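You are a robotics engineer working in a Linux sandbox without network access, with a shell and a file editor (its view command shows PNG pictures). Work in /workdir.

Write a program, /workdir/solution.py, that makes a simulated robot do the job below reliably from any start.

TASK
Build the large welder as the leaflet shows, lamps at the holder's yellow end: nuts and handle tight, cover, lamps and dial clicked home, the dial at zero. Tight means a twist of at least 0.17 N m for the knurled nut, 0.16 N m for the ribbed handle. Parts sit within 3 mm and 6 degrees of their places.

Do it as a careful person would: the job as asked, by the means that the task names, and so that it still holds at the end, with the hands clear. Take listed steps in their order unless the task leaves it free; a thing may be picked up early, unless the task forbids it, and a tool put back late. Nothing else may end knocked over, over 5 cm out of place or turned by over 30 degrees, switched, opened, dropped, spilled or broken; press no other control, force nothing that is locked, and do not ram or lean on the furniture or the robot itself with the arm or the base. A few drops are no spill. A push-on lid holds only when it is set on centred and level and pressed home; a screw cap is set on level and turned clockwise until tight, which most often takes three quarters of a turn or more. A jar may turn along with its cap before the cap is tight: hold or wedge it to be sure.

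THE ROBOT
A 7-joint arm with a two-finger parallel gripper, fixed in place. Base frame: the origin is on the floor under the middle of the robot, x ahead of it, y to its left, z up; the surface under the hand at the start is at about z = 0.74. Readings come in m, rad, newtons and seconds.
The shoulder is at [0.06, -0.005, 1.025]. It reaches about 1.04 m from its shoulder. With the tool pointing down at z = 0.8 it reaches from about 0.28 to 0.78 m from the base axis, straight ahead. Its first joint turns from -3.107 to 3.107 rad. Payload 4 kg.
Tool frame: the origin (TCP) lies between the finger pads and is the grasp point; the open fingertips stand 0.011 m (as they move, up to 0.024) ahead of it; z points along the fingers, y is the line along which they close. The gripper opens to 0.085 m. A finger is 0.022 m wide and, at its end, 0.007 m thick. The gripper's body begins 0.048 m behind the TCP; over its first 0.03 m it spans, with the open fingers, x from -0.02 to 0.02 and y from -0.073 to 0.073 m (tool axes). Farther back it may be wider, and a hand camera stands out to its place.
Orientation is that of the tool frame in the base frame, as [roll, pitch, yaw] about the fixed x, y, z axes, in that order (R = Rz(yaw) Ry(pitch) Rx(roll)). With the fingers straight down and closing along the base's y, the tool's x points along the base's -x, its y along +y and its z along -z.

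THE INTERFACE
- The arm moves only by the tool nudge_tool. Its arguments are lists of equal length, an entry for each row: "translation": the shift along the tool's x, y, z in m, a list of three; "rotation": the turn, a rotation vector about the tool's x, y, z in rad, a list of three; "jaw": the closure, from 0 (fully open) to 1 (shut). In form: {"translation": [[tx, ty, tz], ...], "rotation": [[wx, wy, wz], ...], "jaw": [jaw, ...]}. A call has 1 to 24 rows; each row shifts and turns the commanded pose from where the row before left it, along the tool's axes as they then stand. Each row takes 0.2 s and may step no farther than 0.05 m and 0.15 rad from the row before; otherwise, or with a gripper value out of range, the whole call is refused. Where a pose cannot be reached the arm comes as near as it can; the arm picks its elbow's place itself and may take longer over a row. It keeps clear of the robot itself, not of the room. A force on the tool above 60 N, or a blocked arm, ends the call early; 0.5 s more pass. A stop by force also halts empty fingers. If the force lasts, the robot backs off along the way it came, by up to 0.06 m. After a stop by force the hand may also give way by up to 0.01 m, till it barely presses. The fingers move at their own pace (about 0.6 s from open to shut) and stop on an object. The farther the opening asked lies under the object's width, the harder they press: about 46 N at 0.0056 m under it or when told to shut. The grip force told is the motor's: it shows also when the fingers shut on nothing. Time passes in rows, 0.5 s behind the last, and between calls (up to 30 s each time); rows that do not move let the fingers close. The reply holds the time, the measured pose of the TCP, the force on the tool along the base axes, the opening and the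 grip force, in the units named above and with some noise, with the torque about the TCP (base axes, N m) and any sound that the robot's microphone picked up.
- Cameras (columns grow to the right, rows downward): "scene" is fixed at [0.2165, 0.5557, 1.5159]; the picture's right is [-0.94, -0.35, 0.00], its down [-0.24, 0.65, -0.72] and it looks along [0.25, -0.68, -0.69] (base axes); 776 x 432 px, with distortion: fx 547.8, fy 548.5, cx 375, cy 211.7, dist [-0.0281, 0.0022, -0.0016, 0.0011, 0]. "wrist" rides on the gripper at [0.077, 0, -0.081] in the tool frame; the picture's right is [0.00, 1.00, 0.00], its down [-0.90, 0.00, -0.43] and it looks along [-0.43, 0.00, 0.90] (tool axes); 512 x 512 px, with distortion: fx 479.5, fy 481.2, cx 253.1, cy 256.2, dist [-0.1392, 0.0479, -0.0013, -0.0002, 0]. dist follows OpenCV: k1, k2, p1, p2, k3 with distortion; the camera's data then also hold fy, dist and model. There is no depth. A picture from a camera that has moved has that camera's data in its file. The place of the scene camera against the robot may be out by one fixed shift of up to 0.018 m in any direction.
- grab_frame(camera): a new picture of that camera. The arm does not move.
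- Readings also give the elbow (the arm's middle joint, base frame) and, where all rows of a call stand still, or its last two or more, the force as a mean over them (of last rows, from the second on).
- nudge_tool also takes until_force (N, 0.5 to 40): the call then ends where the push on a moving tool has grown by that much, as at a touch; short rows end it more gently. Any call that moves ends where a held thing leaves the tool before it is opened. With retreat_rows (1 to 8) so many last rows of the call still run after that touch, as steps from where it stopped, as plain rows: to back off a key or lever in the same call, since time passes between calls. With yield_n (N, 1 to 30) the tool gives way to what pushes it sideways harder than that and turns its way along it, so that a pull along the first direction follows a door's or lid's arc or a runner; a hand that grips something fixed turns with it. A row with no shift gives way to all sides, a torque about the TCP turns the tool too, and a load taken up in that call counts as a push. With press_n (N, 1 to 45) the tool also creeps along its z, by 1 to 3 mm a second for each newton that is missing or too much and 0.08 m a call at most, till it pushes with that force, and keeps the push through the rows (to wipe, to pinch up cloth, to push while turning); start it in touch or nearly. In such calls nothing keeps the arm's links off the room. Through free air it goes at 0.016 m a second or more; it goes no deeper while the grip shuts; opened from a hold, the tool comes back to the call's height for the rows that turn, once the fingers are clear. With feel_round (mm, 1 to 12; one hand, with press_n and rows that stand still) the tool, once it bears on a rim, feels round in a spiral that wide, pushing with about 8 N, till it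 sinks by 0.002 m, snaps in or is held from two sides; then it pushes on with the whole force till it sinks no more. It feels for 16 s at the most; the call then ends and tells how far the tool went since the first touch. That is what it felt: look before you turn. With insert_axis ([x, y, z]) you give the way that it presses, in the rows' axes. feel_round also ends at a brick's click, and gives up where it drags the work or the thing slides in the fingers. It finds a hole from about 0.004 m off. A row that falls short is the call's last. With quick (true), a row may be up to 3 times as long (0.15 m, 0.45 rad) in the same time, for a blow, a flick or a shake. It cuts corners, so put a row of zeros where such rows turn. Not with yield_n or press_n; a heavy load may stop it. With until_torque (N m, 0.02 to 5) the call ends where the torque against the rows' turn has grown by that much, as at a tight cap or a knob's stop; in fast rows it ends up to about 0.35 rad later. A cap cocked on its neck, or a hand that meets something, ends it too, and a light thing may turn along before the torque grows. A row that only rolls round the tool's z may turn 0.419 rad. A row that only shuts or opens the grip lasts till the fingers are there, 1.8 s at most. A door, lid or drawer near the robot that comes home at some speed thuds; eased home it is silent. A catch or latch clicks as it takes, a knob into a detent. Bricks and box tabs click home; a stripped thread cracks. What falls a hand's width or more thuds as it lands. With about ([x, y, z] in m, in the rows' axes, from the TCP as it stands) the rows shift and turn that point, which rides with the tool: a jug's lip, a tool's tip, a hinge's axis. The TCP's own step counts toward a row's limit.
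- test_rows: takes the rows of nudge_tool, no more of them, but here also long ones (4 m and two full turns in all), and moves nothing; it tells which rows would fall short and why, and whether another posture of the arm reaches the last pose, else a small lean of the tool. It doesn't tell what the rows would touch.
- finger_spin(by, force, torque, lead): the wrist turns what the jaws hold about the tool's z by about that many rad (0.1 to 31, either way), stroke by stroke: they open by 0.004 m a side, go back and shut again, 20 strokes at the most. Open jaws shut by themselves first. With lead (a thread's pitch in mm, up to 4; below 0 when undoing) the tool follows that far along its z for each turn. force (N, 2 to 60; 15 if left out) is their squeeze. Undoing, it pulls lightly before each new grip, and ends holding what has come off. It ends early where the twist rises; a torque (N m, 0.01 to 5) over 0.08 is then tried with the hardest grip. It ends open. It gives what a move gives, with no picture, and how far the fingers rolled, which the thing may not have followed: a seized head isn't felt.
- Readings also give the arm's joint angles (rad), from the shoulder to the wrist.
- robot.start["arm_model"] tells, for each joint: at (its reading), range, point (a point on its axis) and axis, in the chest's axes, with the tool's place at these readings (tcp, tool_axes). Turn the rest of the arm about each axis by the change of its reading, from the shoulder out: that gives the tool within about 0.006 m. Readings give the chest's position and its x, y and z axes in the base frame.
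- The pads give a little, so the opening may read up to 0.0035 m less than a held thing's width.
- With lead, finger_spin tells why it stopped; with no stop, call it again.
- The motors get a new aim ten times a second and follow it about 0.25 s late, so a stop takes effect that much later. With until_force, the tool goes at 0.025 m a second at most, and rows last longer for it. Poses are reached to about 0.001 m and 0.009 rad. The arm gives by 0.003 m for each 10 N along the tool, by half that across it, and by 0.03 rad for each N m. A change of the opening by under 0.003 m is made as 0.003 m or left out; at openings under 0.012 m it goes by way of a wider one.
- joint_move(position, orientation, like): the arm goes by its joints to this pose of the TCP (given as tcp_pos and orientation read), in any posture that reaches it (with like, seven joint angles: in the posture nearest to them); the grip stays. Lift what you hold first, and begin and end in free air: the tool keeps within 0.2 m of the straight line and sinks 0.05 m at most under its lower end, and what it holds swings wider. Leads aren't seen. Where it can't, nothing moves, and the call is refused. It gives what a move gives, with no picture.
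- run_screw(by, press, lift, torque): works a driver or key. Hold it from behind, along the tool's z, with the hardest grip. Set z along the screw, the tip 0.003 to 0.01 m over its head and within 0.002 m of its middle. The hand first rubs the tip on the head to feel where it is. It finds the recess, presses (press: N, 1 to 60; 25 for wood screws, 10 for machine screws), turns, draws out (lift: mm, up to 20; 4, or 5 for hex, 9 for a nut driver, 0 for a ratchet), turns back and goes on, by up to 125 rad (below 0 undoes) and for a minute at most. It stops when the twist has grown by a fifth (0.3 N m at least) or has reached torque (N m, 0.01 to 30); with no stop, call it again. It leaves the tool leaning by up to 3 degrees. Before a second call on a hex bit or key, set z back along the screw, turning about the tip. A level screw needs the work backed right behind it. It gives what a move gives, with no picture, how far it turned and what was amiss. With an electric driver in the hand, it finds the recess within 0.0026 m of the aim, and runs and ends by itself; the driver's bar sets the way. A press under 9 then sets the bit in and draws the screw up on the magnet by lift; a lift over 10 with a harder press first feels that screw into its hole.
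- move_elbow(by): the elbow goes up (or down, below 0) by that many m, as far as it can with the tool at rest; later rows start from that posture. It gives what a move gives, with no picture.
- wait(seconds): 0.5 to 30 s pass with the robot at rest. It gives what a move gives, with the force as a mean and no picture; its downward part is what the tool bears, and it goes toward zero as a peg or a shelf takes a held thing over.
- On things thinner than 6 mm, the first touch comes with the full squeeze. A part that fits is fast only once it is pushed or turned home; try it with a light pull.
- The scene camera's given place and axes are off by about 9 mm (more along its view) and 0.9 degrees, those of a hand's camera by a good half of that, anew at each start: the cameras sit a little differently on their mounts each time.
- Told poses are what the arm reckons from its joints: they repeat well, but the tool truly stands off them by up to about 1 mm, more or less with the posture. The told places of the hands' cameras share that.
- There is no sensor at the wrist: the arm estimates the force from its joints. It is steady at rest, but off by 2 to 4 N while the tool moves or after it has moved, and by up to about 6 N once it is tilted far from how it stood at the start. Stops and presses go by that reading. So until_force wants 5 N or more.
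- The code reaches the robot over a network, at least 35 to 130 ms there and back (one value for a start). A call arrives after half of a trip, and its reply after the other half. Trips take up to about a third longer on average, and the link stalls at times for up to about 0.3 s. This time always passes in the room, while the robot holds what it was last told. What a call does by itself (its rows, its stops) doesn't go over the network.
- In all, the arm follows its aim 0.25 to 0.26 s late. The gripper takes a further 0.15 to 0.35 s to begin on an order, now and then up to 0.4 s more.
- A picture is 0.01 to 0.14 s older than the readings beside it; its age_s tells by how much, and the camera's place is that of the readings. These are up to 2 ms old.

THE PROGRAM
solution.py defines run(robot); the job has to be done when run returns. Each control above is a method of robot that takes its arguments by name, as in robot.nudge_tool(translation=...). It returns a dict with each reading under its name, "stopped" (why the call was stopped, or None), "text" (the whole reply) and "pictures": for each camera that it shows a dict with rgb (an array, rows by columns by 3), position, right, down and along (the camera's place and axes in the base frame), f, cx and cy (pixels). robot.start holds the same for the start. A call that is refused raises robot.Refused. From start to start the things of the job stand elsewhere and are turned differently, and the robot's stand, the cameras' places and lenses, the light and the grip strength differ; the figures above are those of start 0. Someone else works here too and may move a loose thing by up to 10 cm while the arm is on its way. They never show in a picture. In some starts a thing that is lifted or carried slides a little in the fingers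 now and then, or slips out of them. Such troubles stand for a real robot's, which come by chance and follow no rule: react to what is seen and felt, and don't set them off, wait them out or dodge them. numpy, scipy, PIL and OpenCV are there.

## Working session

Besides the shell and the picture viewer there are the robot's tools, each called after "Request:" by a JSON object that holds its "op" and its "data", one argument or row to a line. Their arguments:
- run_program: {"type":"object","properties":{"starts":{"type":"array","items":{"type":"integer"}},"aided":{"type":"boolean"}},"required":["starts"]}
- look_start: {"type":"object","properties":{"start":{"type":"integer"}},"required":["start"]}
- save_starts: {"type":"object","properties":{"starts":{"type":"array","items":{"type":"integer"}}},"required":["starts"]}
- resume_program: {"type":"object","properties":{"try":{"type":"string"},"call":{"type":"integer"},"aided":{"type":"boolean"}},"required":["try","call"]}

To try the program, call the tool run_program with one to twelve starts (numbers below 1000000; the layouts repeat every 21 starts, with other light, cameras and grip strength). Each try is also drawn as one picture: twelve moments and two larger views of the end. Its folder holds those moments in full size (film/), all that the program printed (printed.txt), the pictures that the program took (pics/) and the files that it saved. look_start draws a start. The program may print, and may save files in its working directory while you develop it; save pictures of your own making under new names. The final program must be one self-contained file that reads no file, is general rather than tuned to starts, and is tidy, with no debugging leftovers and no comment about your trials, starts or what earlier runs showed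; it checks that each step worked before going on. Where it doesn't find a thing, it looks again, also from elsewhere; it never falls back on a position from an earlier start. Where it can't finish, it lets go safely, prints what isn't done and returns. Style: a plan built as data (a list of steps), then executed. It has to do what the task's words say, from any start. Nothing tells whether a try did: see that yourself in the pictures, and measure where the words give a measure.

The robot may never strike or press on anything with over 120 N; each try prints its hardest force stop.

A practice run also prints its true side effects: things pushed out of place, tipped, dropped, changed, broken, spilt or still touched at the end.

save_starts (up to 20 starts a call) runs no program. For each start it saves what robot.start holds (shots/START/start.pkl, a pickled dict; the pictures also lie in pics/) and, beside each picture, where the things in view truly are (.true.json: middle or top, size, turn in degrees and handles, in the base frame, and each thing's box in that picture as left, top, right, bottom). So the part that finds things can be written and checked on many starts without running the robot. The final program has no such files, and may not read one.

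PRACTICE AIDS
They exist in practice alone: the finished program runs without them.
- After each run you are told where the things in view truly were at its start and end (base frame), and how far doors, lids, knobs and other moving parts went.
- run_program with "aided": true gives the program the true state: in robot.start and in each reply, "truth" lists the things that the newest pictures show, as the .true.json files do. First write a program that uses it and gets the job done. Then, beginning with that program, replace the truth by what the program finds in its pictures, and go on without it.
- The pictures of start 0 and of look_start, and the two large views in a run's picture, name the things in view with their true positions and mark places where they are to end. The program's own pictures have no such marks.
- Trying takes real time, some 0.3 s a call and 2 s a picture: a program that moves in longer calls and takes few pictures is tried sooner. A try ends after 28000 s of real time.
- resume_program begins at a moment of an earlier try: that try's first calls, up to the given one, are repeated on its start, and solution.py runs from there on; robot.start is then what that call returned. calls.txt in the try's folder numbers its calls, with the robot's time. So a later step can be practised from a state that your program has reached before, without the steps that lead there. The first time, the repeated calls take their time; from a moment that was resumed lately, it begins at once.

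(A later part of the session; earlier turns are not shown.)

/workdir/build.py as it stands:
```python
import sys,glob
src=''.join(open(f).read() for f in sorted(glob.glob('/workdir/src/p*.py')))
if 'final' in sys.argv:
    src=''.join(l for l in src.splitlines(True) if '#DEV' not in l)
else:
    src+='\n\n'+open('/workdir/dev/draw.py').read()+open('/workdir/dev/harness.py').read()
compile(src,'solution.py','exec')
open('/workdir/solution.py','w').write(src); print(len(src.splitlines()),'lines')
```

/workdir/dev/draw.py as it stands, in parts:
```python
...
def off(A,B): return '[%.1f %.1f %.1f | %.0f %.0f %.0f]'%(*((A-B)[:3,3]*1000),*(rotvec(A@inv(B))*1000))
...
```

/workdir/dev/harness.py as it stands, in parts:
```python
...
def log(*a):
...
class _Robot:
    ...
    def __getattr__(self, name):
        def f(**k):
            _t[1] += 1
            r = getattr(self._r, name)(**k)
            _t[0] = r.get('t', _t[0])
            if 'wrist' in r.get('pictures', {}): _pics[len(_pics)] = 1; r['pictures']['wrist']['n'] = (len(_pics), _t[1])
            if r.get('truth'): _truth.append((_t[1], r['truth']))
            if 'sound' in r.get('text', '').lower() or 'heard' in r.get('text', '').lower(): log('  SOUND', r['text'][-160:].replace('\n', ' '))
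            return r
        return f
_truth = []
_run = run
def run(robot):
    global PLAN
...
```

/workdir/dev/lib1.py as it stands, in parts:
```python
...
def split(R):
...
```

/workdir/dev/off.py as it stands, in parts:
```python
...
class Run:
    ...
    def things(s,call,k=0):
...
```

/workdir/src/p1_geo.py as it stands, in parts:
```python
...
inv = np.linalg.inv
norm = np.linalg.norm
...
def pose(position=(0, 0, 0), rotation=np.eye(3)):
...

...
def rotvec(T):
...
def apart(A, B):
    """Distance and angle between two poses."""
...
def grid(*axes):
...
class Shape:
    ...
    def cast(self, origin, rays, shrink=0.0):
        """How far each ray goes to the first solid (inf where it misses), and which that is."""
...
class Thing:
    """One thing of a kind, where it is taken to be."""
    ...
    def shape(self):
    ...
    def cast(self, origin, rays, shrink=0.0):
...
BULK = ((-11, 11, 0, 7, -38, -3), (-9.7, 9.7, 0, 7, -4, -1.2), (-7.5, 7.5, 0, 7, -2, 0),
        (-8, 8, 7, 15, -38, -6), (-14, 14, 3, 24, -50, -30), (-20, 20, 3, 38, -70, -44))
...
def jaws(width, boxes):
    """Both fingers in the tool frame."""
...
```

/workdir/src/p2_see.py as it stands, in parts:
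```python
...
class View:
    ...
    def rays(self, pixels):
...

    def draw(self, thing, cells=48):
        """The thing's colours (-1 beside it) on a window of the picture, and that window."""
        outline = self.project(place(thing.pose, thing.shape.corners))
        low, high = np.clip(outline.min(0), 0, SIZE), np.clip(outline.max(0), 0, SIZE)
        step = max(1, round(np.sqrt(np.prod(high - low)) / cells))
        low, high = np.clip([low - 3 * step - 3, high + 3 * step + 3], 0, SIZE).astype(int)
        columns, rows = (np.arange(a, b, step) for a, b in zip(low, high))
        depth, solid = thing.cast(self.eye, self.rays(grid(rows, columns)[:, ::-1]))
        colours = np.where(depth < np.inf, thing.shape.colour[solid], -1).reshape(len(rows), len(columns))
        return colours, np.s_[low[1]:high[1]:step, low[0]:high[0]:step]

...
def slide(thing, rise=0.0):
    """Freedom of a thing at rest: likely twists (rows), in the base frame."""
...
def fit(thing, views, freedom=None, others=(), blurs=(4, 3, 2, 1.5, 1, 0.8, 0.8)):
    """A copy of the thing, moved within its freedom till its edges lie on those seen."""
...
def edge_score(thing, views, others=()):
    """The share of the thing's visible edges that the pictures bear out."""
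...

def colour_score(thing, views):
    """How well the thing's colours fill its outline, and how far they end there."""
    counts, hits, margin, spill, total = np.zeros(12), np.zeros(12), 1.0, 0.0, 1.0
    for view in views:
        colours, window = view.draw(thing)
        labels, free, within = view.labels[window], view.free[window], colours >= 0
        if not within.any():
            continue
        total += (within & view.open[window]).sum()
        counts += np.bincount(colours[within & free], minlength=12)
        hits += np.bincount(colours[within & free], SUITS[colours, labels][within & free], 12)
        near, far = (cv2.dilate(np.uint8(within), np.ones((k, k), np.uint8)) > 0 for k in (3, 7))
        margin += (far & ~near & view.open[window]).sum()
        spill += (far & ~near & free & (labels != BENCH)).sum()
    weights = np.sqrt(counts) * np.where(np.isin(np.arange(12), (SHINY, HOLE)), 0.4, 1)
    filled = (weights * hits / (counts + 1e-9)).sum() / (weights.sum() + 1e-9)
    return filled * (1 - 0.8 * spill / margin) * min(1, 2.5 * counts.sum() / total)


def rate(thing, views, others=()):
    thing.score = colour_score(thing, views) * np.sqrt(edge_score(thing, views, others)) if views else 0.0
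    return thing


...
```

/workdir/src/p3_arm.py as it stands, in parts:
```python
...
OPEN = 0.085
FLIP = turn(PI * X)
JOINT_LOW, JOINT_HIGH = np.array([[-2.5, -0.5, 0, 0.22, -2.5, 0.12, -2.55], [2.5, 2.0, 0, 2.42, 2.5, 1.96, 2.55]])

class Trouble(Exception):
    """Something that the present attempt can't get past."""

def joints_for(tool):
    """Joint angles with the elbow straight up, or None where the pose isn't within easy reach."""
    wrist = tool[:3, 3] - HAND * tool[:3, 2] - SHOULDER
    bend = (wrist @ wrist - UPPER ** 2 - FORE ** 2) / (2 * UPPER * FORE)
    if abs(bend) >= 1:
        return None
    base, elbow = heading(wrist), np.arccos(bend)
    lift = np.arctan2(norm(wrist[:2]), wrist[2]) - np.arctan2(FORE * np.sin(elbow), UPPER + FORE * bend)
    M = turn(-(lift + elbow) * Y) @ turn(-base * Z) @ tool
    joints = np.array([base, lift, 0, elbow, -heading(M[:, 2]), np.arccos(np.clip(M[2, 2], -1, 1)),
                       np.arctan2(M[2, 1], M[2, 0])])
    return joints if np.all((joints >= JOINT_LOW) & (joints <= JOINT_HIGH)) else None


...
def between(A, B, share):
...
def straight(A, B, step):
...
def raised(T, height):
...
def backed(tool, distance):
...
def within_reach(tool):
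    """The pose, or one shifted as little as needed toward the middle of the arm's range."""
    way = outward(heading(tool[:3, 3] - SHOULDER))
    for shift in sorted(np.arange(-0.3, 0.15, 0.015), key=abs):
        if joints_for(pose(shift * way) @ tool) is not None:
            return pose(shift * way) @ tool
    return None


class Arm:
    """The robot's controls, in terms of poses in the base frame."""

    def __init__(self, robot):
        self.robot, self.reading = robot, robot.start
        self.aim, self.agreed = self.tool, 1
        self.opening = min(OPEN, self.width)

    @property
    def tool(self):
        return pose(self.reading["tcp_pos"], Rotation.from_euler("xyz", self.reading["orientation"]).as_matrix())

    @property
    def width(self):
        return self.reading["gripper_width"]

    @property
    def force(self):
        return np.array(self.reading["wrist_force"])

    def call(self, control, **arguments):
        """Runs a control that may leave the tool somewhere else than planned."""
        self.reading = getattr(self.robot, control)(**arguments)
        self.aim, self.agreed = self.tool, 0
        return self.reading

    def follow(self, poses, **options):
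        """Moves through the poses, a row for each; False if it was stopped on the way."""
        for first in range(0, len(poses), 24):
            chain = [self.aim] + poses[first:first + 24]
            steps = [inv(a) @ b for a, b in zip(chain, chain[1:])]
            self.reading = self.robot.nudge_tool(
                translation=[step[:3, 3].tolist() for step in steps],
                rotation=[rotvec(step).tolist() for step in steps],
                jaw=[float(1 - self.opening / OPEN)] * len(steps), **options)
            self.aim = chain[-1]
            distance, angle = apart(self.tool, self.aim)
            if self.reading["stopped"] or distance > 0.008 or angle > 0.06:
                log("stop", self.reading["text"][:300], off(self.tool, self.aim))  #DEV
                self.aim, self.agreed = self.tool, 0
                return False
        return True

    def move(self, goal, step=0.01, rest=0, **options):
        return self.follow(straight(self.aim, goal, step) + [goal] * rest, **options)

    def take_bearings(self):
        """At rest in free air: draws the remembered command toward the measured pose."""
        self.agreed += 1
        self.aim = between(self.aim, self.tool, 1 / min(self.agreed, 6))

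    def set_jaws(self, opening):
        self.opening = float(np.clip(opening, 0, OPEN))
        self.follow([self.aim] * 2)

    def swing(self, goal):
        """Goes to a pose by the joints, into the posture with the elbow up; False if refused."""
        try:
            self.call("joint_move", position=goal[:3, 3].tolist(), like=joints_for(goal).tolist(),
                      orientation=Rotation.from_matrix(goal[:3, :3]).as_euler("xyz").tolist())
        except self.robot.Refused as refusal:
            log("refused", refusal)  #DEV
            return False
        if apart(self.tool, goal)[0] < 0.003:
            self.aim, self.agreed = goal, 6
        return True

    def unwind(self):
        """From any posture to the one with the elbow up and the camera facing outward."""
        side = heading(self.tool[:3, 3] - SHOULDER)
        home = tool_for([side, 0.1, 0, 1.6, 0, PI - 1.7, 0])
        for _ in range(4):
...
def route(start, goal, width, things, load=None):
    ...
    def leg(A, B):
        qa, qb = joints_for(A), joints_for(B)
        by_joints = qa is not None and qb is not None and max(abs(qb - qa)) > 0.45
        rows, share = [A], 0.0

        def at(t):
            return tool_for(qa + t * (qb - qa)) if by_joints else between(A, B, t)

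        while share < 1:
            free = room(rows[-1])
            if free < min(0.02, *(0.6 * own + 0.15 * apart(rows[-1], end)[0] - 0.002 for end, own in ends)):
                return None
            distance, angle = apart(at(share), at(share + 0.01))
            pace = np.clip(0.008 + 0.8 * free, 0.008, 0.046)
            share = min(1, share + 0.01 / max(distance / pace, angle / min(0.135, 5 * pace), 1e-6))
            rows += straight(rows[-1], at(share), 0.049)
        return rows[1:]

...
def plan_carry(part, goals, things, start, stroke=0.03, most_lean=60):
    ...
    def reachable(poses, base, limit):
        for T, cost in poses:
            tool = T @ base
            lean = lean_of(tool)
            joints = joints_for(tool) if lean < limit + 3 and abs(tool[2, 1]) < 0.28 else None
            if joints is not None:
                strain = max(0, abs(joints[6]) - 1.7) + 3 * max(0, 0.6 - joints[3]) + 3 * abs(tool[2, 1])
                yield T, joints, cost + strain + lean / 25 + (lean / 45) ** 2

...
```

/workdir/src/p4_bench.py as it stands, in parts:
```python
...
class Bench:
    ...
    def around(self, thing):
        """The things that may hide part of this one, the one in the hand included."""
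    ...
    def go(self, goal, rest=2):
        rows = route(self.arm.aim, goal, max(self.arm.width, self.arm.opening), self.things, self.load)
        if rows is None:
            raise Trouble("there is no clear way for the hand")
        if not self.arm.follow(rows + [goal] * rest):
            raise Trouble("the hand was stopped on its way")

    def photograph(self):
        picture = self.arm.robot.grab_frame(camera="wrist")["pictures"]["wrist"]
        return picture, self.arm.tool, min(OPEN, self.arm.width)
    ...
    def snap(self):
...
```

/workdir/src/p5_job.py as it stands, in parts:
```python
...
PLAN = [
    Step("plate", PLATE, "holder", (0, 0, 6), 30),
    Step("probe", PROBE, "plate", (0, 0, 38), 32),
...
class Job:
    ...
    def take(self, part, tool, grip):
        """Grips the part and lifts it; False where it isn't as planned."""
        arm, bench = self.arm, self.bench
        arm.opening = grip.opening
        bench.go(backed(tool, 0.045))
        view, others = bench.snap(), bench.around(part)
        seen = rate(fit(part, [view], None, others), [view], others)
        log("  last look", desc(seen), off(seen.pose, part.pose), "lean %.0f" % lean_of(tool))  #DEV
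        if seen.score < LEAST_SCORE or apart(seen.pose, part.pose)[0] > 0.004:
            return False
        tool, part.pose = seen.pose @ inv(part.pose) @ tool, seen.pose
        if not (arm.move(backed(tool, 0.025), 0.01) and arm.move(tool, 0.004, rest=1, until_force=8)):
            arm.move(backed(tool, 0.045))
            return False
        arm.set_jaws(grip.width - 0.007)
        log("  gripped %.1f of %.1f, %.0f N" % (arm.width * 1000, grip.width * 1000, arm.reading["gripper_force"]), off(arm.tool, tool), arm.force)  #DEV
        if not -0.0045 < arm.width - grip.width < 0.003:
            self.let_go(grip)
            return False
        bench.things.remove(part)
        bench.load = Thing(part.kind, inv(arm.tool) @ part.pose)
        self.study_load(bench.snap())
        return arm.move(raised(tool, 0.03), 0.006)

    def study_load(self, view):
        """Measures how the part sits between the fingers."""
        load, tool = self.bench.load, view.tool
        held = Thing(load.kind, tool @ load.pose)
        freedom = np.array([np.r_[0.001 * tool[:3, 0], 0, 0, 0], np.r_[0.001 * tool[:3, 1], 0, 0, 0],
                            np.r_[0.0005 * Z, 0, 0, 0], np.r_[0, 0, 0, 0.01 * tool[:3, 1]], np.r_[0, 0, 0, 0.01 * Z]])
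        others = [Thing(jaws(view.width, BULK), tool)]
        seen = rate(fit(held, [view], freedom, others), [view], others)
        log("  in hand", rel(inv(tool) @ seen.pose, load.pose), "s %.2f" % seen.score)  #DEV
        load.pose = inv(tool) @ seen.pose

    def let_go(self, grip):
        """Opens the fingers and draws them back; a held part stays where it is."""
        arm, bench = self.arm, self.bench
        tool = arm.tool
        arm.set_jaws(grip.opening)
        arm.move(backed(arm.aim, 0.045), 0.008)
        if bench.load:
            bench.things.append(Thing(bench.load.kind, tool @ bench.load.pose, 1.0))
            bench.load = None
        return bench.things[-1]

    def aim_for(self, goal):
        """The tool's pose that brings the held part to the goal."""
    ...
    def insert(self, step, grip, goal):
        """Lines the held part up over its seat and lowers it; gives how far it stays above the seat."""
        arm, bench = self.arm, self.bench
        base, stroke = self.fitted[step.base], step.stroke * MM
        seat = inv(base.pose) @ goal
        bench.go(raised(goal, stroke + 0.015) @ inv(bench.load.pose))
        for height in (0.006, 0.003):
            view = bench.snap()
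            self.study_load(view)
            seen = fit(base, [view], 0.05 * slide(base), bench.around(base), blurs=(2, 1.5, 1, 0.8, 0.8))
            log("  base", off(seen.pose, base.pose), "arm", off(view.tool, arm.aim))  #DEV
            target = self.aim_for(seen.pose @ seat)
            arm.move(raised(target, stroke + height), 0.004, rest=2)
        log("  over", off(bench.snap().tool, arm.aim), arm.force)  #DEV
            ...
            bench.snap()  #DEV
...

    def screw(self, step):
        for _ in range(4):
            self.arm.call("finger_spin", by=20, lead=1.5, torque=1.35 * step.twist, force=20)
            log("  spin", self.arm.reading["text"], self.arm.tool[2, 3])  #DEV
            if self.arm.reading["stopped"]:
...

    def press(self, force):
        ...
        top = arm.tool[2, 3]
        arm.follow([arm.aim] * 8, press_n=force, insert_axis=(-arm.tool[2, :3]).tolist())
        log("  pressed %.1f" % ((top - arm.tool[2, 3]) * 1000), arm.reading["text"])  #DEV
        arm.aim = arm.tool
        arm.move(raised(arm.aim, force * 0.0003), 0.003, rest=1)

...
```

```bash
cd /workdir && python3 - <<'E'
import re
def sub(f,a,b,n=1):
    s=open(f).read(); assert s.count(a)>=1,(f,a); open(f,'w').write(s.replace(a,b) if n==0 else s.replace(a,b,n))
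f='src/p3_arm.py'
sub(f,"JOINT_LOW, JOINT_HIGH = np.array([[-2.5, -0.5, 0, 0.22, -2.5, 0.12, -2.55], [2.5, 2.0, 0, 2.42, 2.5, 1.96, 2.55]])",
"JOINT_LOW, JOINT_HIGH = np.array([[-2.6, -0.6, -1, 0.12, -2.6, 0.04, -2.9], [2.6, 2.1, 1, 2.5, 2.6, 2.04, 2.9]])\nRESERVE = np.array([0.1, 0.1, 0, 0.14, 0.1, 0.08, 0.4])")
sub(f,'''def joints_for(tool):
    """Joint angles with the elbow straight up, or None where the pose isn't within easy reach."""''','''def joints_for(tool, reserve=RESERVE):
    """Joint angles with the elbow straight up, or None where they come too near their limits."""''')
sub(f,"(joints >= JOINT_LOW) & (joints <= JOINT_HIGH)","(joints >= JOINT_LOW + reserve) & (joints <= JOINT_HIGH - reserve)")
sub(f,"qa, qb = joints_for(A), joints_for(B)","qa, qb = joints_for(A, 0), joints_for(B, 0)")
sub(f,'''    for shift in sorted(np.arange(-0.3, 0.15, 0.015), key=abs):
        if joints_for(pose(shift * way) @ tool) is not None:''','''    for shift in sorted(0.015 * np.arange(-20, 10), key=abs):
        if joints_for(pose(shift * way) @ tool, RESERVE * (shift != 0)) is not None:''')
sub(f,"like=joints_for(goal).tolist()","like=joints_for(goal, 0).tolist()")
sub(f,"strain = max(0, abs(joints[6]) - 1.7) +","strain = 0.2 * abs(joints[6]) + max(0, abs(joints[6]) - 1.5) +")
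s=open(f).read()
a=s.index("class Arm:"); b=s.index("    def set_jaws")
s=s[:a]+'''class Arm:
    """The robot's controls, in terms of poses in the base frame. Rows are relative to the pose
    last commanded, so that is kept track of as aim."""

    def __init__(self, robot):
        self.robot, self.reading = robot, robot.start
        self.aim, self.aim_known = self.tool, False
        self.opening = min(OPEN, self.width)

    @property
    def tool(self):
        return pose(self.reading["tcp_pos"], Rotation.from_euler("xyz", self.reading["orientation"]).as_matrix())

    @property
    def width(self):
        return self.reading["gripper_width"]

    @property
    def force(self):
        return np.array(self.reading["wrist_force"])

    def call(self, control, **arguments):
        """Runs a control that moves the tool in its own way."""
        self.reading = getattr(self.robot, control)(**arguments)
        self.aim, self.aim_known = self.tool, False

    def follow(self, poses, **options):
        """Moves through the poses, a row for each; False if it was stopped on the way."""
        for first in range(0, len(poses), 24):
            chain = [self.aim] + poses[first:first + 24]
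            steps = [inv(a) @ b for a, b in itertools.pairwise(chain)]
            self.reading = self.robot.nudge_tool(
                translation=[step[:3, 3].tolist() for step in steps],
                rotation=[rotvec(step).tolist() for step in steps],
                jaw=[float(1 - self.opening / OPEN)] * len(steps), **options)
            self.aim = chain[-1]
            if self.reading["stopped"]:
                log("  stop", self.reading["stopped"][:70], off(self.tool, self.aim), self.force)  #DEV
                passed = [T for a, b in itertools.pairwise(chain) for T in straight(a, b, 0.0005)]
                self.aim = min(passed, key=lambda T: apart(T, self.tool) @ np.array([1, 0.1]))
                self.aim_known = False
                return False
        return True

    def move(self, goal, step=0.01, rest=0, **options):
        return self.follow(straight(self.aim, goal, step) + [goal] * rest, **options)

    def push(self, force, rows=2, **options):
        """Presses straight down, where the tool stands."""
        attitude = self.aim[:3, :3]
        self.follow([self.aim] * rows, press_n=force, insert_axis=(-attitude[2]).tolist(), **options)
        self.aim, self.aim_known = pose(self.tool[:3, 3], attitude), False

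    def come_to_rest(self):
        """In free air: waits till the tool stands, and draws aim toward where it does."""
        before = self.aim
        for _ in range(4):
            if apart(self.tool, before) @ np.array([1, 0.1]) < 0.002:
                break
            before = self.tool
            self.follow([self.aim] * 2)
        self.aim, self.aim_known = between(self.aim, self.tool, 0.4 if self.aim_known else 0.9), True

'''+s[b:]
s=s.replace("self.aim, self.agreed = goal, 6","self.aim, self.aim_known = goal, True")
open(f,'w').write(s)

f='src/p2_see.py'
sub(f,'''    def draw(self, thing, cells=48):
        """The thing's colours (-1 beside it) on a window of the picture, and that window."""''','''    def draw(self, thing, others=(), cells=48):
        """The thing's colours on a window of the picture (-1 beside it, -2 where others show),
        and that window."""''')
sub(f,'''        depth, solid = thing.cast(self.eye, self.rays(grid(rows, columns)[:, ::-1]))
        colours = np.where(depth < np.inf, thing.shape.colour[solid], -1).reshape(len(rows), len(columns))
        return colours, np.s_''','''        rays = self.rays(grid(rows, columns)[:, ::-1])
        depth, solid = thing.cast(self.eye, rays)
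        colours = np.where(depth < np.inf, thing.shape.colour[solid], -1)
        for other in others:
            colours[other.cast(self.eye, rays)[0] < depth] = -2
        return colours.reshape(len(rows), len(columns)), np.s_''')
sub(f,'''def colour_score(thing, views):''','''def colour_score(thing, views, others=()):''')
sub(f,"colours, window = view.draw(thing)\n","colours, window = view.draw(thing, others)\n")
sub(f,'''        margin += (far & ~near & view.open[window]).sum()
        spill += (far & ~near & free & (labels != BENCH)).sum()''','''        margin += (far & ~near & view.open[window]).sum()
        spill += (far & ~near & free & (colours == -1) & (labels != BENCH)).sum()''')
sub(f,"thing.score = colour_score(thing, views) *","thing.score = colour_score(thing, views, others) *")

f='src/p4_bench.py'
sub(f,'''            raise Trouble("the hand was stopped on its way")
''','''            raise Trouble("the hand was stopped on its way")
        if rest > 1:
            self.arm.come_to_rest()
''')
f='src/p5_job.py'
sub(f,'"holder", (0, 0, 6), 30','"holder", (0, 0, 8), 28')
s=open(f).read()
a=s.index("        bench.things.remove(part)"); b=s.index("    def let_go")
s=s[:a]+'''        bench.things.remove(part)
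        slack = (inv(arm.tool) @ tool)[:3, 3] * (1, 0, 1)
        bench.load = Thing(part.kind, pose(slack) @ inv(grip.tool))
        self.study_load(bench.snap())
        return arm.move(raised(tool, 0.03), 0.006)

    def study_load(self, view):
        """Measures how the part sits between the fingers."""
        load, tool = self.bench.load, view.tool
        held = Thing(load.kind, tool @ load.pose)
        freedom = np.array([np.r_[0.002 * tool[:3, 0], 0, 0, 0], np.r_[0.0005 * tool[:3, 1], 0, 0, 0],
                            np.r_[0.002 * tool[:3, 2], 0, 0, 0], np.r_[0, 0, 0, 0.03 * tool[:3, 1]]])
        others = [Thing(jaws(view.width, BULK), tool)]
        seen = fit(held, [view], freedom, others)
        tight = fit(held, [view], 0.3 * freedom[:2], others)  #DEV
        log("  in hand", off(inv(tool) @ seen.pose, load.pose), off(inv(tool) @ tight.pose, load.pose)[:10], "e %.2f %.2f" % (edge_score(seen, [view], others), edge_score(held, [view], others)))  #DEV
        if norm(seen.centre - held.centre) > 0.003:
            load.pose = inv(tool) @ seen.pose

'''+s[b:]
a=s.index("        for height in (0.006, 0.003):"); b=s.index("    def screw")
s=s[:a]+'''        for height in (0.007, 0.003):
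            view = bench.snap()
            self.study_load(view)
            seen = fit(base, [view], 0.05 * slide(base), bench.around(base), blurs=(2, 1.5, 1, 0.8, 0.8))
            log("  base", off(seen.pose, base.pose), "arm", off(view.tool, arm.aim))  #DEV
            target = self.aim_for(seen.pose @ seat)
            arm.move(raised(target, stroke + height), 0.004, rest=2)
            arm.come_to_rest()
        log("  over", off(bench.snap().tool, raised(target, stroke + height)), arm.force)  #DEV
        short = self.lower(target)
        if short > 0.002 and (step.finish == "set" or short > stroke - 0.002):
            bench.snap()  #DEV
            arm.push(10, feel_round=2)
            log("  felt:", off(arm.tool, target), arm.force, arm.reading["stopped"], arm.reading["text"].split("first touch")[-1][:30])  #DEV
            short = self.lower(target)
        bench.snap()  #DEV
        return short

    def lower(self, target):
        """Goes down to the target or till something bears; gives the height left."""
        arm, short = self.arm, np.inf
        for _ in range(3):
            before = short
            through = arm.move(raised(target, -0.0015), 0.002, rest=1, until_force=8)
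            short = arm.tool[2, 3] - target[2, 3]
            log("  down: short %.1f" % (short * 1000), off(arm.tool, target), arm.force)  #DEV
            if through or short < 0.0015 or short > before - 0.001:
                break
        return short

'''+s[b:]
s=s.replace('''        arm.follow([arm.aim] * 8, press_n=force, insert_axis=(-arm.tool[2, :3]).tolist())
        log("  pressed %.1f" % ((top - arm.tool[2, 3]) * 1000), arm.reading["text"])  #DEV
        arm.aim = arm.tool
''','''        arm.push(force, rows=8)
        log("  pressed %.1f" % ((top - arm.tool[2, 3]) * 1000), arm.force, arm.reading["stopped"])  #DEV
''')
s=s.replace('''log("  spin", self.arm.reading["text"], self.arm.tool[2, 3])''','''log("  spin", self.arm.reading["text"].replace("\\n", "; "), self.arm.tool[2, 3])''')
s=s.replace('''        arm.move(backed(arm.aim, 0.045), 0.008)
''','''        arm.move(backed(arm.aim, 0.045), 0.008, rest=1)
        arm.come_to_rest()
''')
open(f,'w').write(s)
f='dev/harness.py'
sub(f,"            if 'sound' in r.get('text', '').lower() or 'heard' in r.get('text', '').lower(): log('  SOUND', r['text'][-160:].replace('\\n', ' '))\n",
"            for k in r:\n                if k not in _usual: log('  EXTRA', k, str(r[k])[:150])\n")
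sub(f,"_truth = []\n","_truth = []\n_usual = ('stopped,text,t,tcp_pos,orientation,wrist_force,wrist_torque,gripper_width,gripper_force,joint angles,elbow,pictures,truth,mean force,chest position,chest axes,' \"joints allow a turn about the tool's z of\").split(',')\n")
E
python3 build.py
```

```text
1546 lines
```

Request:
{"op": "run_program", "data": {
  "starts": [3,7,11],
  "aided": true
}}

```text
start 3: the program ran to its end; ended at 719 s after 372 calls; force stops 0; side effects: none; picture: runs/012_start3/film.png
truly, at the start (base frame, m): large heating plate middle [0.585, 0.025, 0.805], turned -90.0 degrees; cartridge heater middle [0.465, -0.164, 0.772], turned 46.0 degrees; cartridge heater middle [0.449, 0.268, 0.772], turned 16.0 degrees; temperature probe middle [0.355, -0.045, 0.764], turned -162.0 degrees; ceramic spacer middle [0.745, 0.006, 0.752], turned -49.0 degrees; short spacer middle [0.574, 0.18, 0.747], turned -78.0 degrees; ceramic spacer middle [0.52, -0.049, 0.752], turned 161.0 degrees; short spacer middle [0.365, -0.184, 0.747], turned -130.0 degrees; heat shield middle [0.465, 0.054, 0.747], turned 158.0 degrees; mounting flange middle [0.465, -0.374, 0.747], turned -158.0 degrees; long-spindle thermostat middle [0.615, -0.472, 0.759], turned 35.0 degrees; finned cooler middle [0.46, -0.238, 0.748], turned -170.0 degrees; knurled nut middle [0.442, -0.457, 0.746], turned -81.0 degrees; knurled nut middle [0.66, -0.542, 0.746], turned -84.0 degrees; large welder cover middle [0.692, -0.351, 0.76], turned -71.0 degrees; red panel lamp middle [0.753, -0.039, 0.748], turned -42.0 degrees
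truly, at the end (base frame, m): large heating plate middle [0.549, -0.189, 0.813], turned -90.0 degrees; ceramic spacer middle [0.549, -0.246, 0.83], turned 124.0 degrees; heat shield middle [0.549, -0.19, 0.836], turned 90.0 degrees; mounting flange middle [0.55, -0.189, 0.865], turned 90.0 degrees; long-spindle thermostat middle [0.615, -0.472, 0.759], turned 35.0 degrees; finned cooler middle [0.46, -0.238, 0.748], turned -170.0 degrees; knurled nut middle [0.55, -0.245, 0.872], turned -63.0 degrees; knurled nut middle [0.437, -0.416, 0.746], turned -81.0 degrees; large welder cover middle [0.692, -0.351, 0.76], turned -71.0 degrees; red panel lamp middle [0.753, -0.039, 0.748], turned -42.0 degrees; heat dial middle [0.801, -0.448, 0.748], turned 150.0 degrees; ribbed handle middle [0.685, -0.599, 0.757], turned 164.0 degrees
Stopped: the hand was stopped on its way. Not done: second nut, thermostat, cooler, cover, dial, white lamp, red lamp, handle.

start 7: the program ran to its end; ended at 973 s after 408 calls; force stops 0; side effects: none; picture: runs/012_start7/film.png
truly, at the start (base frame, m): large heating plate middle [0.536, -0.008, 0.805], turned -79.0 degrees; cartridge heater middle [0.483, 0.028, 0.772], turned -5.0 degrees; cartridge heater middle [0.485, -0.088, 0.772], turned 160.0 degrees; temperature probe middle [0.447, 0.075, 0.764], turned 10.0 degrees; ceramic spacer middle [0.625, -0.221, 0.752], turned 146.0 degrees; short spacer middle [0.593, 0.068, 0.747], turned -91.0 degrees; ceramic spacer middle [0.743, 0.021, 0.752], turned -11.0 degrees; short spacer middle [0.74, -0.185, 0.747], turned 69.0 degrees; heat shield middle [0.421, 0.185, 0.747], turned 8.0 degrees; mounting flange middle [0.368, -0.433, 0.747],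 turned 95.0 degrees; long-spindle thermostat middle [0.724, -0.414, 0.759], turned 42.0 degrees; finned cooler middle [0.489, -0.631, 0.748], turned -153.0 degrees; knurled nut middle [0.369, -0.625, 0.746], turned -22.0 degrees; knurled nut middle [0.557, -0.607, 0.746], turned 111.0 degrees; large welder cover middle [0.561, -0.46, 0.76], turned -120.0 degrees; red panel lamp middle [0.635, -0.114, 0.748], turned -22.0 degrees
truly, at the end (base frame, m): large heating plate middle [0.55, -0.24, 0.813], turned -90.0 degrees; heat shield middle [0.55, -0.241, 0.836], turned -91.0 degrees; mounting flange middle [0.551, -0.239, 0.865], turned 91.0 degrees; long-spindle thermostat middle [0.727, -0.485, 0.759], turned 46.0 degrees; finned cooler middle [0.489, -0.631, 0.748], turned -153.0 degrees; knurled nut middle [0.551, -0.296, 0.872], turned 10.0 degrees; knurled nut middle [0.55, -0.184, 0.872], turned 127.0 degrees; large welder cover middle [0.561, -0.46, 0.76], turned -120.0 degrees; red panel lamp middle [0.635, -0.114, 0.748], turned -22.0 degrees; white panel lamp middle [0.687, -0.22, 0.748], turned 8.0 degrees; heat dial middle [0.678, -0.48, 0.748], turned -113.0 degrees; ribbed handle middle [0.663, -0.605, 0.757], turned -158.0 degrees; leaflet middle [0.876, -0.249, 0.873], turned -89.0 degrees
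Stopped: the thermostat can't be gripped where it is. Not done: thermostat, cooler, cover, dial, white lamp, red lamp, handle.

start 11: the program ran to its end; ended at 279 s after 163 calls; force stops 0; side effects: none; picture: runs/012_start11/film.png
truly, at the start (base frame, m): large heating plate middle [0.567, 0.024, 0.805], turned -89.0 degrees; cartridge heater middle [0.604, -0.188, 0.772], turned 52.0 degrees; cartridge heater middle [0.726, 0.028, 0.772], turned -99.0 degrees; temperature probe middle [0.589, 0.133, 0.764], turned 76.0 degrees; ceramic spacer middle [0.353, -0.103, 0.752], turned -150.0 degrees; short spacer middle [0.684, 0.183, 0.747], turned -5.0 degrees; ceramic spacer middle [0.723, -0.037, 0.752], turned -159.0 degrees; short spacer middle [0.46, 0.079, 0.747], turned -31.0 degrees; heat shield middle [0.419, 0.005, 0.747], turned -2.0 degrees; mounting flange middle [0.438, -0.399, 0.747], turned -163.0 degrees; long-spindle thermostat middle [0.446, -0.118, 0.759], turned 176.0 degrees; finned cooler middle [0.417, -0.179, 0.748], turned -70.0 degrees; knurled nut middle [0.496, -0.48, 0.746], turned -109.0 degrees; knurled nut middle [0.553, -0.591, 0.746], turned 68.0 degrees; large welder cover middle [0.678, -0.302, 0.76], turned -117.0 degrees; red panel lamp middle [0.626, -0.087, 0.748], turned -87.0 degrees
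truly, at the end (base frame, m): large heating plate middle [0.55, -0.189, 0.813], turned -90.0 degrees; cartridge heater middle [0.632, -0.199, 0.747], turned 148.0 degrees; cartridge heater middle [0.55, -0.216, 0.802], turned -159.0 degrees; temperature probe middle [0.55, -0.189, 0.81], turned 29.0 degrees; ceramic spacer middle [0.353, -0.103, 0.752], turned -150.0 degrees; short spacer middle [0.684, 0.183, 0.747], turned -5.0 degrees; ceramic spacer middle [0.723, -0.037, 0.752], turned -159.0 degrees; short spacer middle [0.46, 0.079, 0.747], turned -31.0 degrees; heat shield middle [0.419, 0.005, 0.747], turned -2.0 degrees; long-spindle thermostat middle [0.446, -0.118, 0.759], turned 176.0 degrees; finned cooler middle [0.417, -0.179, 0.748], turned -70.0 degrees; large welder cover middle [0.681, -0.304, 0.76], turned -120.0 degrees; red panel lamp middle [0.626, -0.087, 0.748], turned -87.0 degrees; white panel lamp middle [0.755, -0.111, 0.748], turned -1.0 degrees; leaflet middle [0.874, -0.19, 0.873], turned -90.0 degrees; twenty-five millimetre spigot die middle [0.72, 0.315, 0.756], turned -90.0 degrees
Stopped: there is no place to look from. Not done: first ceramic spacer, second ceramic spacer, heat shield, first short spacer, second short spacer, flange, first nut, second nut, thermostat, cooler, cover, dial, white lamp, red lamp, handle.
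```

```bash
cd /workdir && grep -v stock runs/012_start3/log.txt | cut -c1-175 | grep -v -e "in hand" -e " base " | cut -c1-150 | head -150
```

```text
   2    8   EXTRA taken 
   4   11   EXTRA taken 
   6   13   EXTRA taken 
   8   14   EXTRA taken 
  10   16   EXTRA taken 
  12   18   EXTRA taken 
  14   19   EXTRA taken 
  16   21   EXTRA taken 
  18   23   EXTRA taken 
  20   24   EXTRA taken 
  22   26   EXTRA taken 
  24   28   EXTRA taken 
  26   29   EXTRA taken 
  28   31   EXTRA taken 
  30   32   EXTRA taken 
  32   34   EXTRA taken 
  34   36   EXTRA taken 
  36   38   EXTRA taken 
  38   40   EXTRA taken 
  40   43   EXTRA taken 
  42   47   EXTRA taken 
  44   50   EXTRA taken 
  46   53   EXTRA taken 
  46   53 holder holder (550.8 -189.6 757.8) yaw -89.9 lean 0.0 s 0.85 mount [-4.1 -5.2 -9.2 | 2 -3 -1] [ 0.8  0.2 -0.9]
  46   53 == plate cpu 27 [-0.31, 0.71, 0.43, 1.24, -0.33, 1.28, -0.85]
  48   83   EXTRA taken 
  50   85   EXTRA taken 
  50   85   seen heating plate (586.0 25.2 804.2) yaw 90.0 lean 0.0 s 0.81 [0.3 -0.4 -0.8 | 0 0 -1]
  52   86   EXTRA taken 
  52   86   last look heating plate (585.5 25.2 805.0) yaw 90.1 lean 0.0 s 0.76 [-0.4 -0.0 0.0 | 0 0 2] lean 0
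  55   92   gripped 20.1 of 20.0, 47 N [-0.1 -0.0 -0.5 | 2 -6 2] [ 0.6 -1.3  0.7]
  56   92   EXTRA taken 
  59   96   EXTRA taken 
  61   98   EXTRA taken 
  63   99   EXTRA taken 
  63   99   over [0.1 0.5 -0.5 | 2 -4 2] [-2.2 -1.9 -5.8]
  64  104   down: short 0.2 [0.2 -0.7 0.2 | 2 -6 2] [-0.8 -0.2 -0.7]
  65  104   EXTRA taken 
  69  109   EXTRA taken 
  71  111   EXTRA taken 
  71  111   check heating plate (551.4 -189.7 812.3) yaw 90.0 lean 0.3 s 0.79 [0.1 -1.0 -0.5 | -6 -2 -2] from release [0.3 0.7 -0.7 | -0 -0 -4]
  71  111 == probe cpu 28 [-0.32, 0.72, 0.44, 1.16, -0.4, 1.42, -0.82]
  73  115   EXTRA taken 
  75  117   EXTRA taken 
  75  117   seen temperature probe (357.2 -45.1 766.5) yaw 0.0 lean 0.0 s 0.58 [1.1 0.4 2.5 | 0 0 0]
  77  119   EXTRA taken 
  77  119   last look temperature probe (355.7 -44.9 764.0) yaw 0.0 lean 0.0 s 0.46 [-1.5 0.2 0.0 | 0 0 0] lean 0
  80  124   gripped 12.1 of 12.0, 47 N [0.2 0.4 -0.6 | -1 -2 -5] [-2.  -1.5 -0.2]
  81  124   EXTRA taken 
  84  129   EXTRA taken 
  86  130   EXTRA taken 
  88  131   EXTRA taken 
  88  131   over [0.1 0.1 0.1 | 7 -2 -2] [-2.  -2.9 -2.7]
  89  136   down: short 0.2 [0.0 -0.1 0.2 | -0 1 -1] [-0.9 -3.2  2.2]
  90  136   EXTRA taken 
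  94  142   EXTRA taken 
  96  144   EXTRA taken 
  96  144   check temperature probe (551.9 -190.2 812.0) yaw -30.2 lean 0.3 s 0.67 [0.5 -0.0 2.2 | -1 1 -4] from release [0.7 -0.2 2.0 | -0 0 -0]
  96  144 == first heater cpu 30 [-0.31, 0.82, 0.18, 1.02, -0.15, 1.47, -0.05]
  98  149   EXTRA taken 
 100  151   EXTRA taken 
 100  151   seen cartridge heater (449.6 268.9 774.1) yaw 0.0 lean 0.0 s 0.63 [-0.2 0.3 2.1 | 0 0 0]
 102  153   EXTRA taken 
 102  153   last look cartridge heater (448.5 268.4 772.0) yaw 0.0 lean 0.0 s 0.49 [-1.0 -0.5 0.0 | 0 0 0] lean 0
 105  158   gripped 16.0 of 16.4, 47 N [0.3 -0.2 -0.1 | -2 -4 -4] [ 1.1 -2.6 -1.3]
 106  158   EXTRA taken 
 109  165   EXTRA taken 
 111  167   EXTRA taken 
 113  168   EXTRA taken 
 113  168   over [0.1 -0.1 0.0 | 5 -4 0] [ 0.8 -2.2 -2.3]
 115  176   EXTRA stopped in row 4 the force on the tool changed by as much as was asked; the commanded pose now lies on the row's line, as far along 
 115  176   stop stopped in row 4: the force on the tool changed by as much as was aske [0.4 -0.1 5.2 | 5 -5 2] [-1.3 -1.6  0.7]
 115  176   down: short 3.7 [0.4 -0.1 3.7 | 5 -5 2] [-1.3 -1.6  0.7]
 116  177   EXTRA stopped in row 4 the force on the tool changed by as much as was asked; the commanded pose now lies on the row's line, as far along 
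 116  177   stop stopped in row 4: the force on the tool changed by as much as was aske [0.4 -0.1 5.2 | 5 -5 2] [-1.4 -1.6  1. ]
 116  177   down: short 3.7 [0.4 -0.1 3.7 | 5 -5 2] [-1.4 -1.6  1. ]
 117  177   EXTRA taken 
 118  194   EXTRA the tool went since the first touch [0.0011, -0.0002, -0.0003]
 118  194   felt: [1.4 -0.2 3.6 | 6 -2 -18] [-2.1 -1.   4.2] None : [0.0011, -0.0002, -0.0003]
c
 119  196   EXTRA stopped in row 4 the force on the tool changed by as much as was asked; the commanded pose now lies on the row's line, as far along 
 119  196   stop stopped in row 4: the force on the tool changed by as much as was aske [1.5 -0.3 5.0 | 6 -2 -1] [-0.4 -1.3 -2.4]
 119  196   down: short 3.5 [1.5 -0.3 3.5 | 6 -2 -1] [-0.4 -1.3 -2.4]
 120  197   EXTRA stopped in row 4 the force on the tool changed by as much as was asked; the commanded pose now lies on the row's line, as far along 
 120  197   stop stopped in row 4: the force on the tool changed by as much as was aske [1.5 -0.3 5.0 | 6 -2 -1] [-0.4 -1.4 -2.3]
 120  197   down: short 3.5 [1.5 -0.3 3.5 | 6 -2 -1] [-0.4 -1.4 -2.3]
 121  197   EXTRA taken 
 125  202   EXTRA taken 
 127  205   EXTRA taken 
 127  205   check cartridge heater (552.0 -215.6 803.4) yaw -60.0 lean 0.6 s 0.73 [-0.3 0.7 1.7 | 5 4 -1] from release [-1.0 1.5 -1.9 | 0 0 -0]
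 127  205 == second heater cpu 33 [-0.38, 0.83, 0.29, 1.0, -0.28, 1.48, -0.41]
 129  209   EXTRA taken 
 131  213   EXTRA taken 
 131  213   seen cooler (461.4 -238.3 746.3) yaw -170.2 lean 0.0 s 0.77 [0.8 0.1 -1.2 | 0 0 0]
 131  213   seen cartridge heater (465.3 -163.7 773.7) yaw 0.0 lean 0.0 s 0.66 [-0.1 0.0 1.7 | 0 0 0]
 133  217   EXTRA taken 
 133  217   last look cartridge heater (464.6 -162.7 772.0) yaw 0.0 lean 0.0 s 0.72 [-0.7 1.0 0.0 | 0 0 0] lean 0
 136  222   gripped 16.0 of 16.4, 47 N [-0.1 -0.4 -0.6 | 1 4 -3] [-0.4 -2.1 -0.6]
 137  222   EXTRA taken 
 140  226   EXTRA taken 
 142  228   EXTRA taken 
 144  229   EXTRA taken 
 144  229   over [0.0 0.1 -0.3 | -1 -1 -3] [-1.4  0.1 -1.1]
 146  236   down: short 0.2 [-0.1 0.3 0.2 | -1 -0 -2] [-1.2  0.1 -1.4]
 147  236   EXTRA taken 
 151  242   EXTRA taken 
 153  244   EXTRA taken 
 153  244   check cartridge heater (552.2 -162.7 804.3) yaw -60.1 lean 0.3 s 0.73 [0.6 0.3 2.4 | -0 -1 -4] from release [0.7 -0.8 2.2 | 0 -0 -0]
 153  244 == first ceramic spacer cpu 37 [-0.31, 0.75, 0.18, 1.26, -0.22, 1.28, -0.53]
 155  247   EXTRA taken 
 157  250   EXTRA taken 
 157  250   seen ceramic spacer (521.2 -48.0 751.1) yaw 0.0 lean 0.0 s 0.56 [0.0 0.3 -0.9 | 0 0 0]
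 159  252   EXTRA taken 
 159  252   last look ceramic spacer (521.3 -48.3 752.0) yaw 0.0 lean 0.0 s 0.48 [0.0 -0.3 0.0 | 0 0 0] lean 0
 162  258   gripped 17.2 of 18.0, 46 N [0.1 0.0 0.1 | -3 1 -0] [-0.6 -3.2 -1. ]
 163  258   EXTRA taken 
 166  263   EXTRA taken 
 168  264   EXTRA taken 
 170  266   EXTRA taken 
 170  266   over [0.2 -0.3 0.2 | 0 1 -0] [-0.7 -2.5 -0.3]
 171  268   EXTRA stopped in row 8 the force on the tool changed by as much as was asked; the commanded pose now lies on the row's line, as far along 
 171  268   stop stopped in row 8: the force on the tool changed by as much as was aske [-0.2 0.6 39.3 | 0 0 -0] [-1.9 -2.6 -1.1]
 171  268   down: short 55.4 [-0.2 0.6 55.4 | 0 1 -1] [-1.9 -2.6 -1.1]
 173  275   down: short -2.1 [0.9 -0.2 -2.1 | 2 2 -1] [-3.6  1.2  1.4]
 174  275   EXTRA taken 
 179  282   EXTRA taken 
 181  285   EXTRA taken 
 181  285   check ceramic spacer (551.9 -246.8 829.9) yaw -59.9 lean 0.3 s 0.80 [0.6 0.7 0.1 | -1 3 -2] from release [-0.3 -1.6 2.3 | -0 -0 -0]
 181  285 == second ceramic spacer cpu 38 [-0.45, 0.83, 0.21, 0.96, -0.22, 1.5, -0.41]
 183  289   EXTRA taken 
 185  291   EXTRA taken 
 185  291   seen ceramic spacer (746.0 6.8 752.7) yaw 0.0 lean 0.0 s 0.03 [0.1 -0.0 0.7 | 0 0 0]
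 185  291   seen red lamp (753.2 -38.0 747.5) yaw 138.3 lean 90.0 s 0.62 [-0.4 -0.4 -0.3 | -0 -0 2]
 185  291   sought ceramic spacer (745.9 6.9 752.0) yaw 0.0 lean 0.0 s 0.00
 187  294   EXTRA taken 
 189  296   EXTRA taken 
 189  296   seen ceramic spacer (746.1 6.9 752.0) yaw 0.0 lean 0.0 s 0.03 [0.1 0.1 -0.0 | 0 0 0]
 189  296   seen red lamp (753.0 -38.0 746.8) yaw 138.5 lean 90.0 s 0.61 [-0.2 0.0 -0.9 | -0 -0 3]
 189  296   sought ceramic spacer (745.4 97.7 761.3) yaw 0.0 lean 0.0 s 0.58
 191  299   EXTRA taken 
 193  301   EXTRA taken 
 193  301   seen ceramic spacer (746.8 99.9 757.0) yaw 0.0 lean 0.0 s 0.33 [1.5 2.2 -4.3 | 0 0 0]
 193  301   sought ceramic spacer (746.3 103.5 752.0) yaw 0.0 lean 0.0 s 0.67
 195  304   EXTRA taken 
 197  306   EXTRA taken 
 197  306   seen ceramic spacer (745.5 102.4 751.4) yaw 0.0 lean 0.0 s 0.66 [-0.7 -1.1 -0.6 | 0 0 0]
 199  309   EXTRA taken 
 199  309   last look ceramic spacer (745.7 102.0 752.0) yaw 0.0 lean 0.0 s 0.48 [0.2 -0.4 0.0 | 0 0 0] lean 0
 202  314   gripped 18.0 of 18.0, 47 N [-0.1 0.7 -0.4 | 3 -2 5] [-1.4 -1.4 -1.1]
 203  314   EXTRA taken 
```

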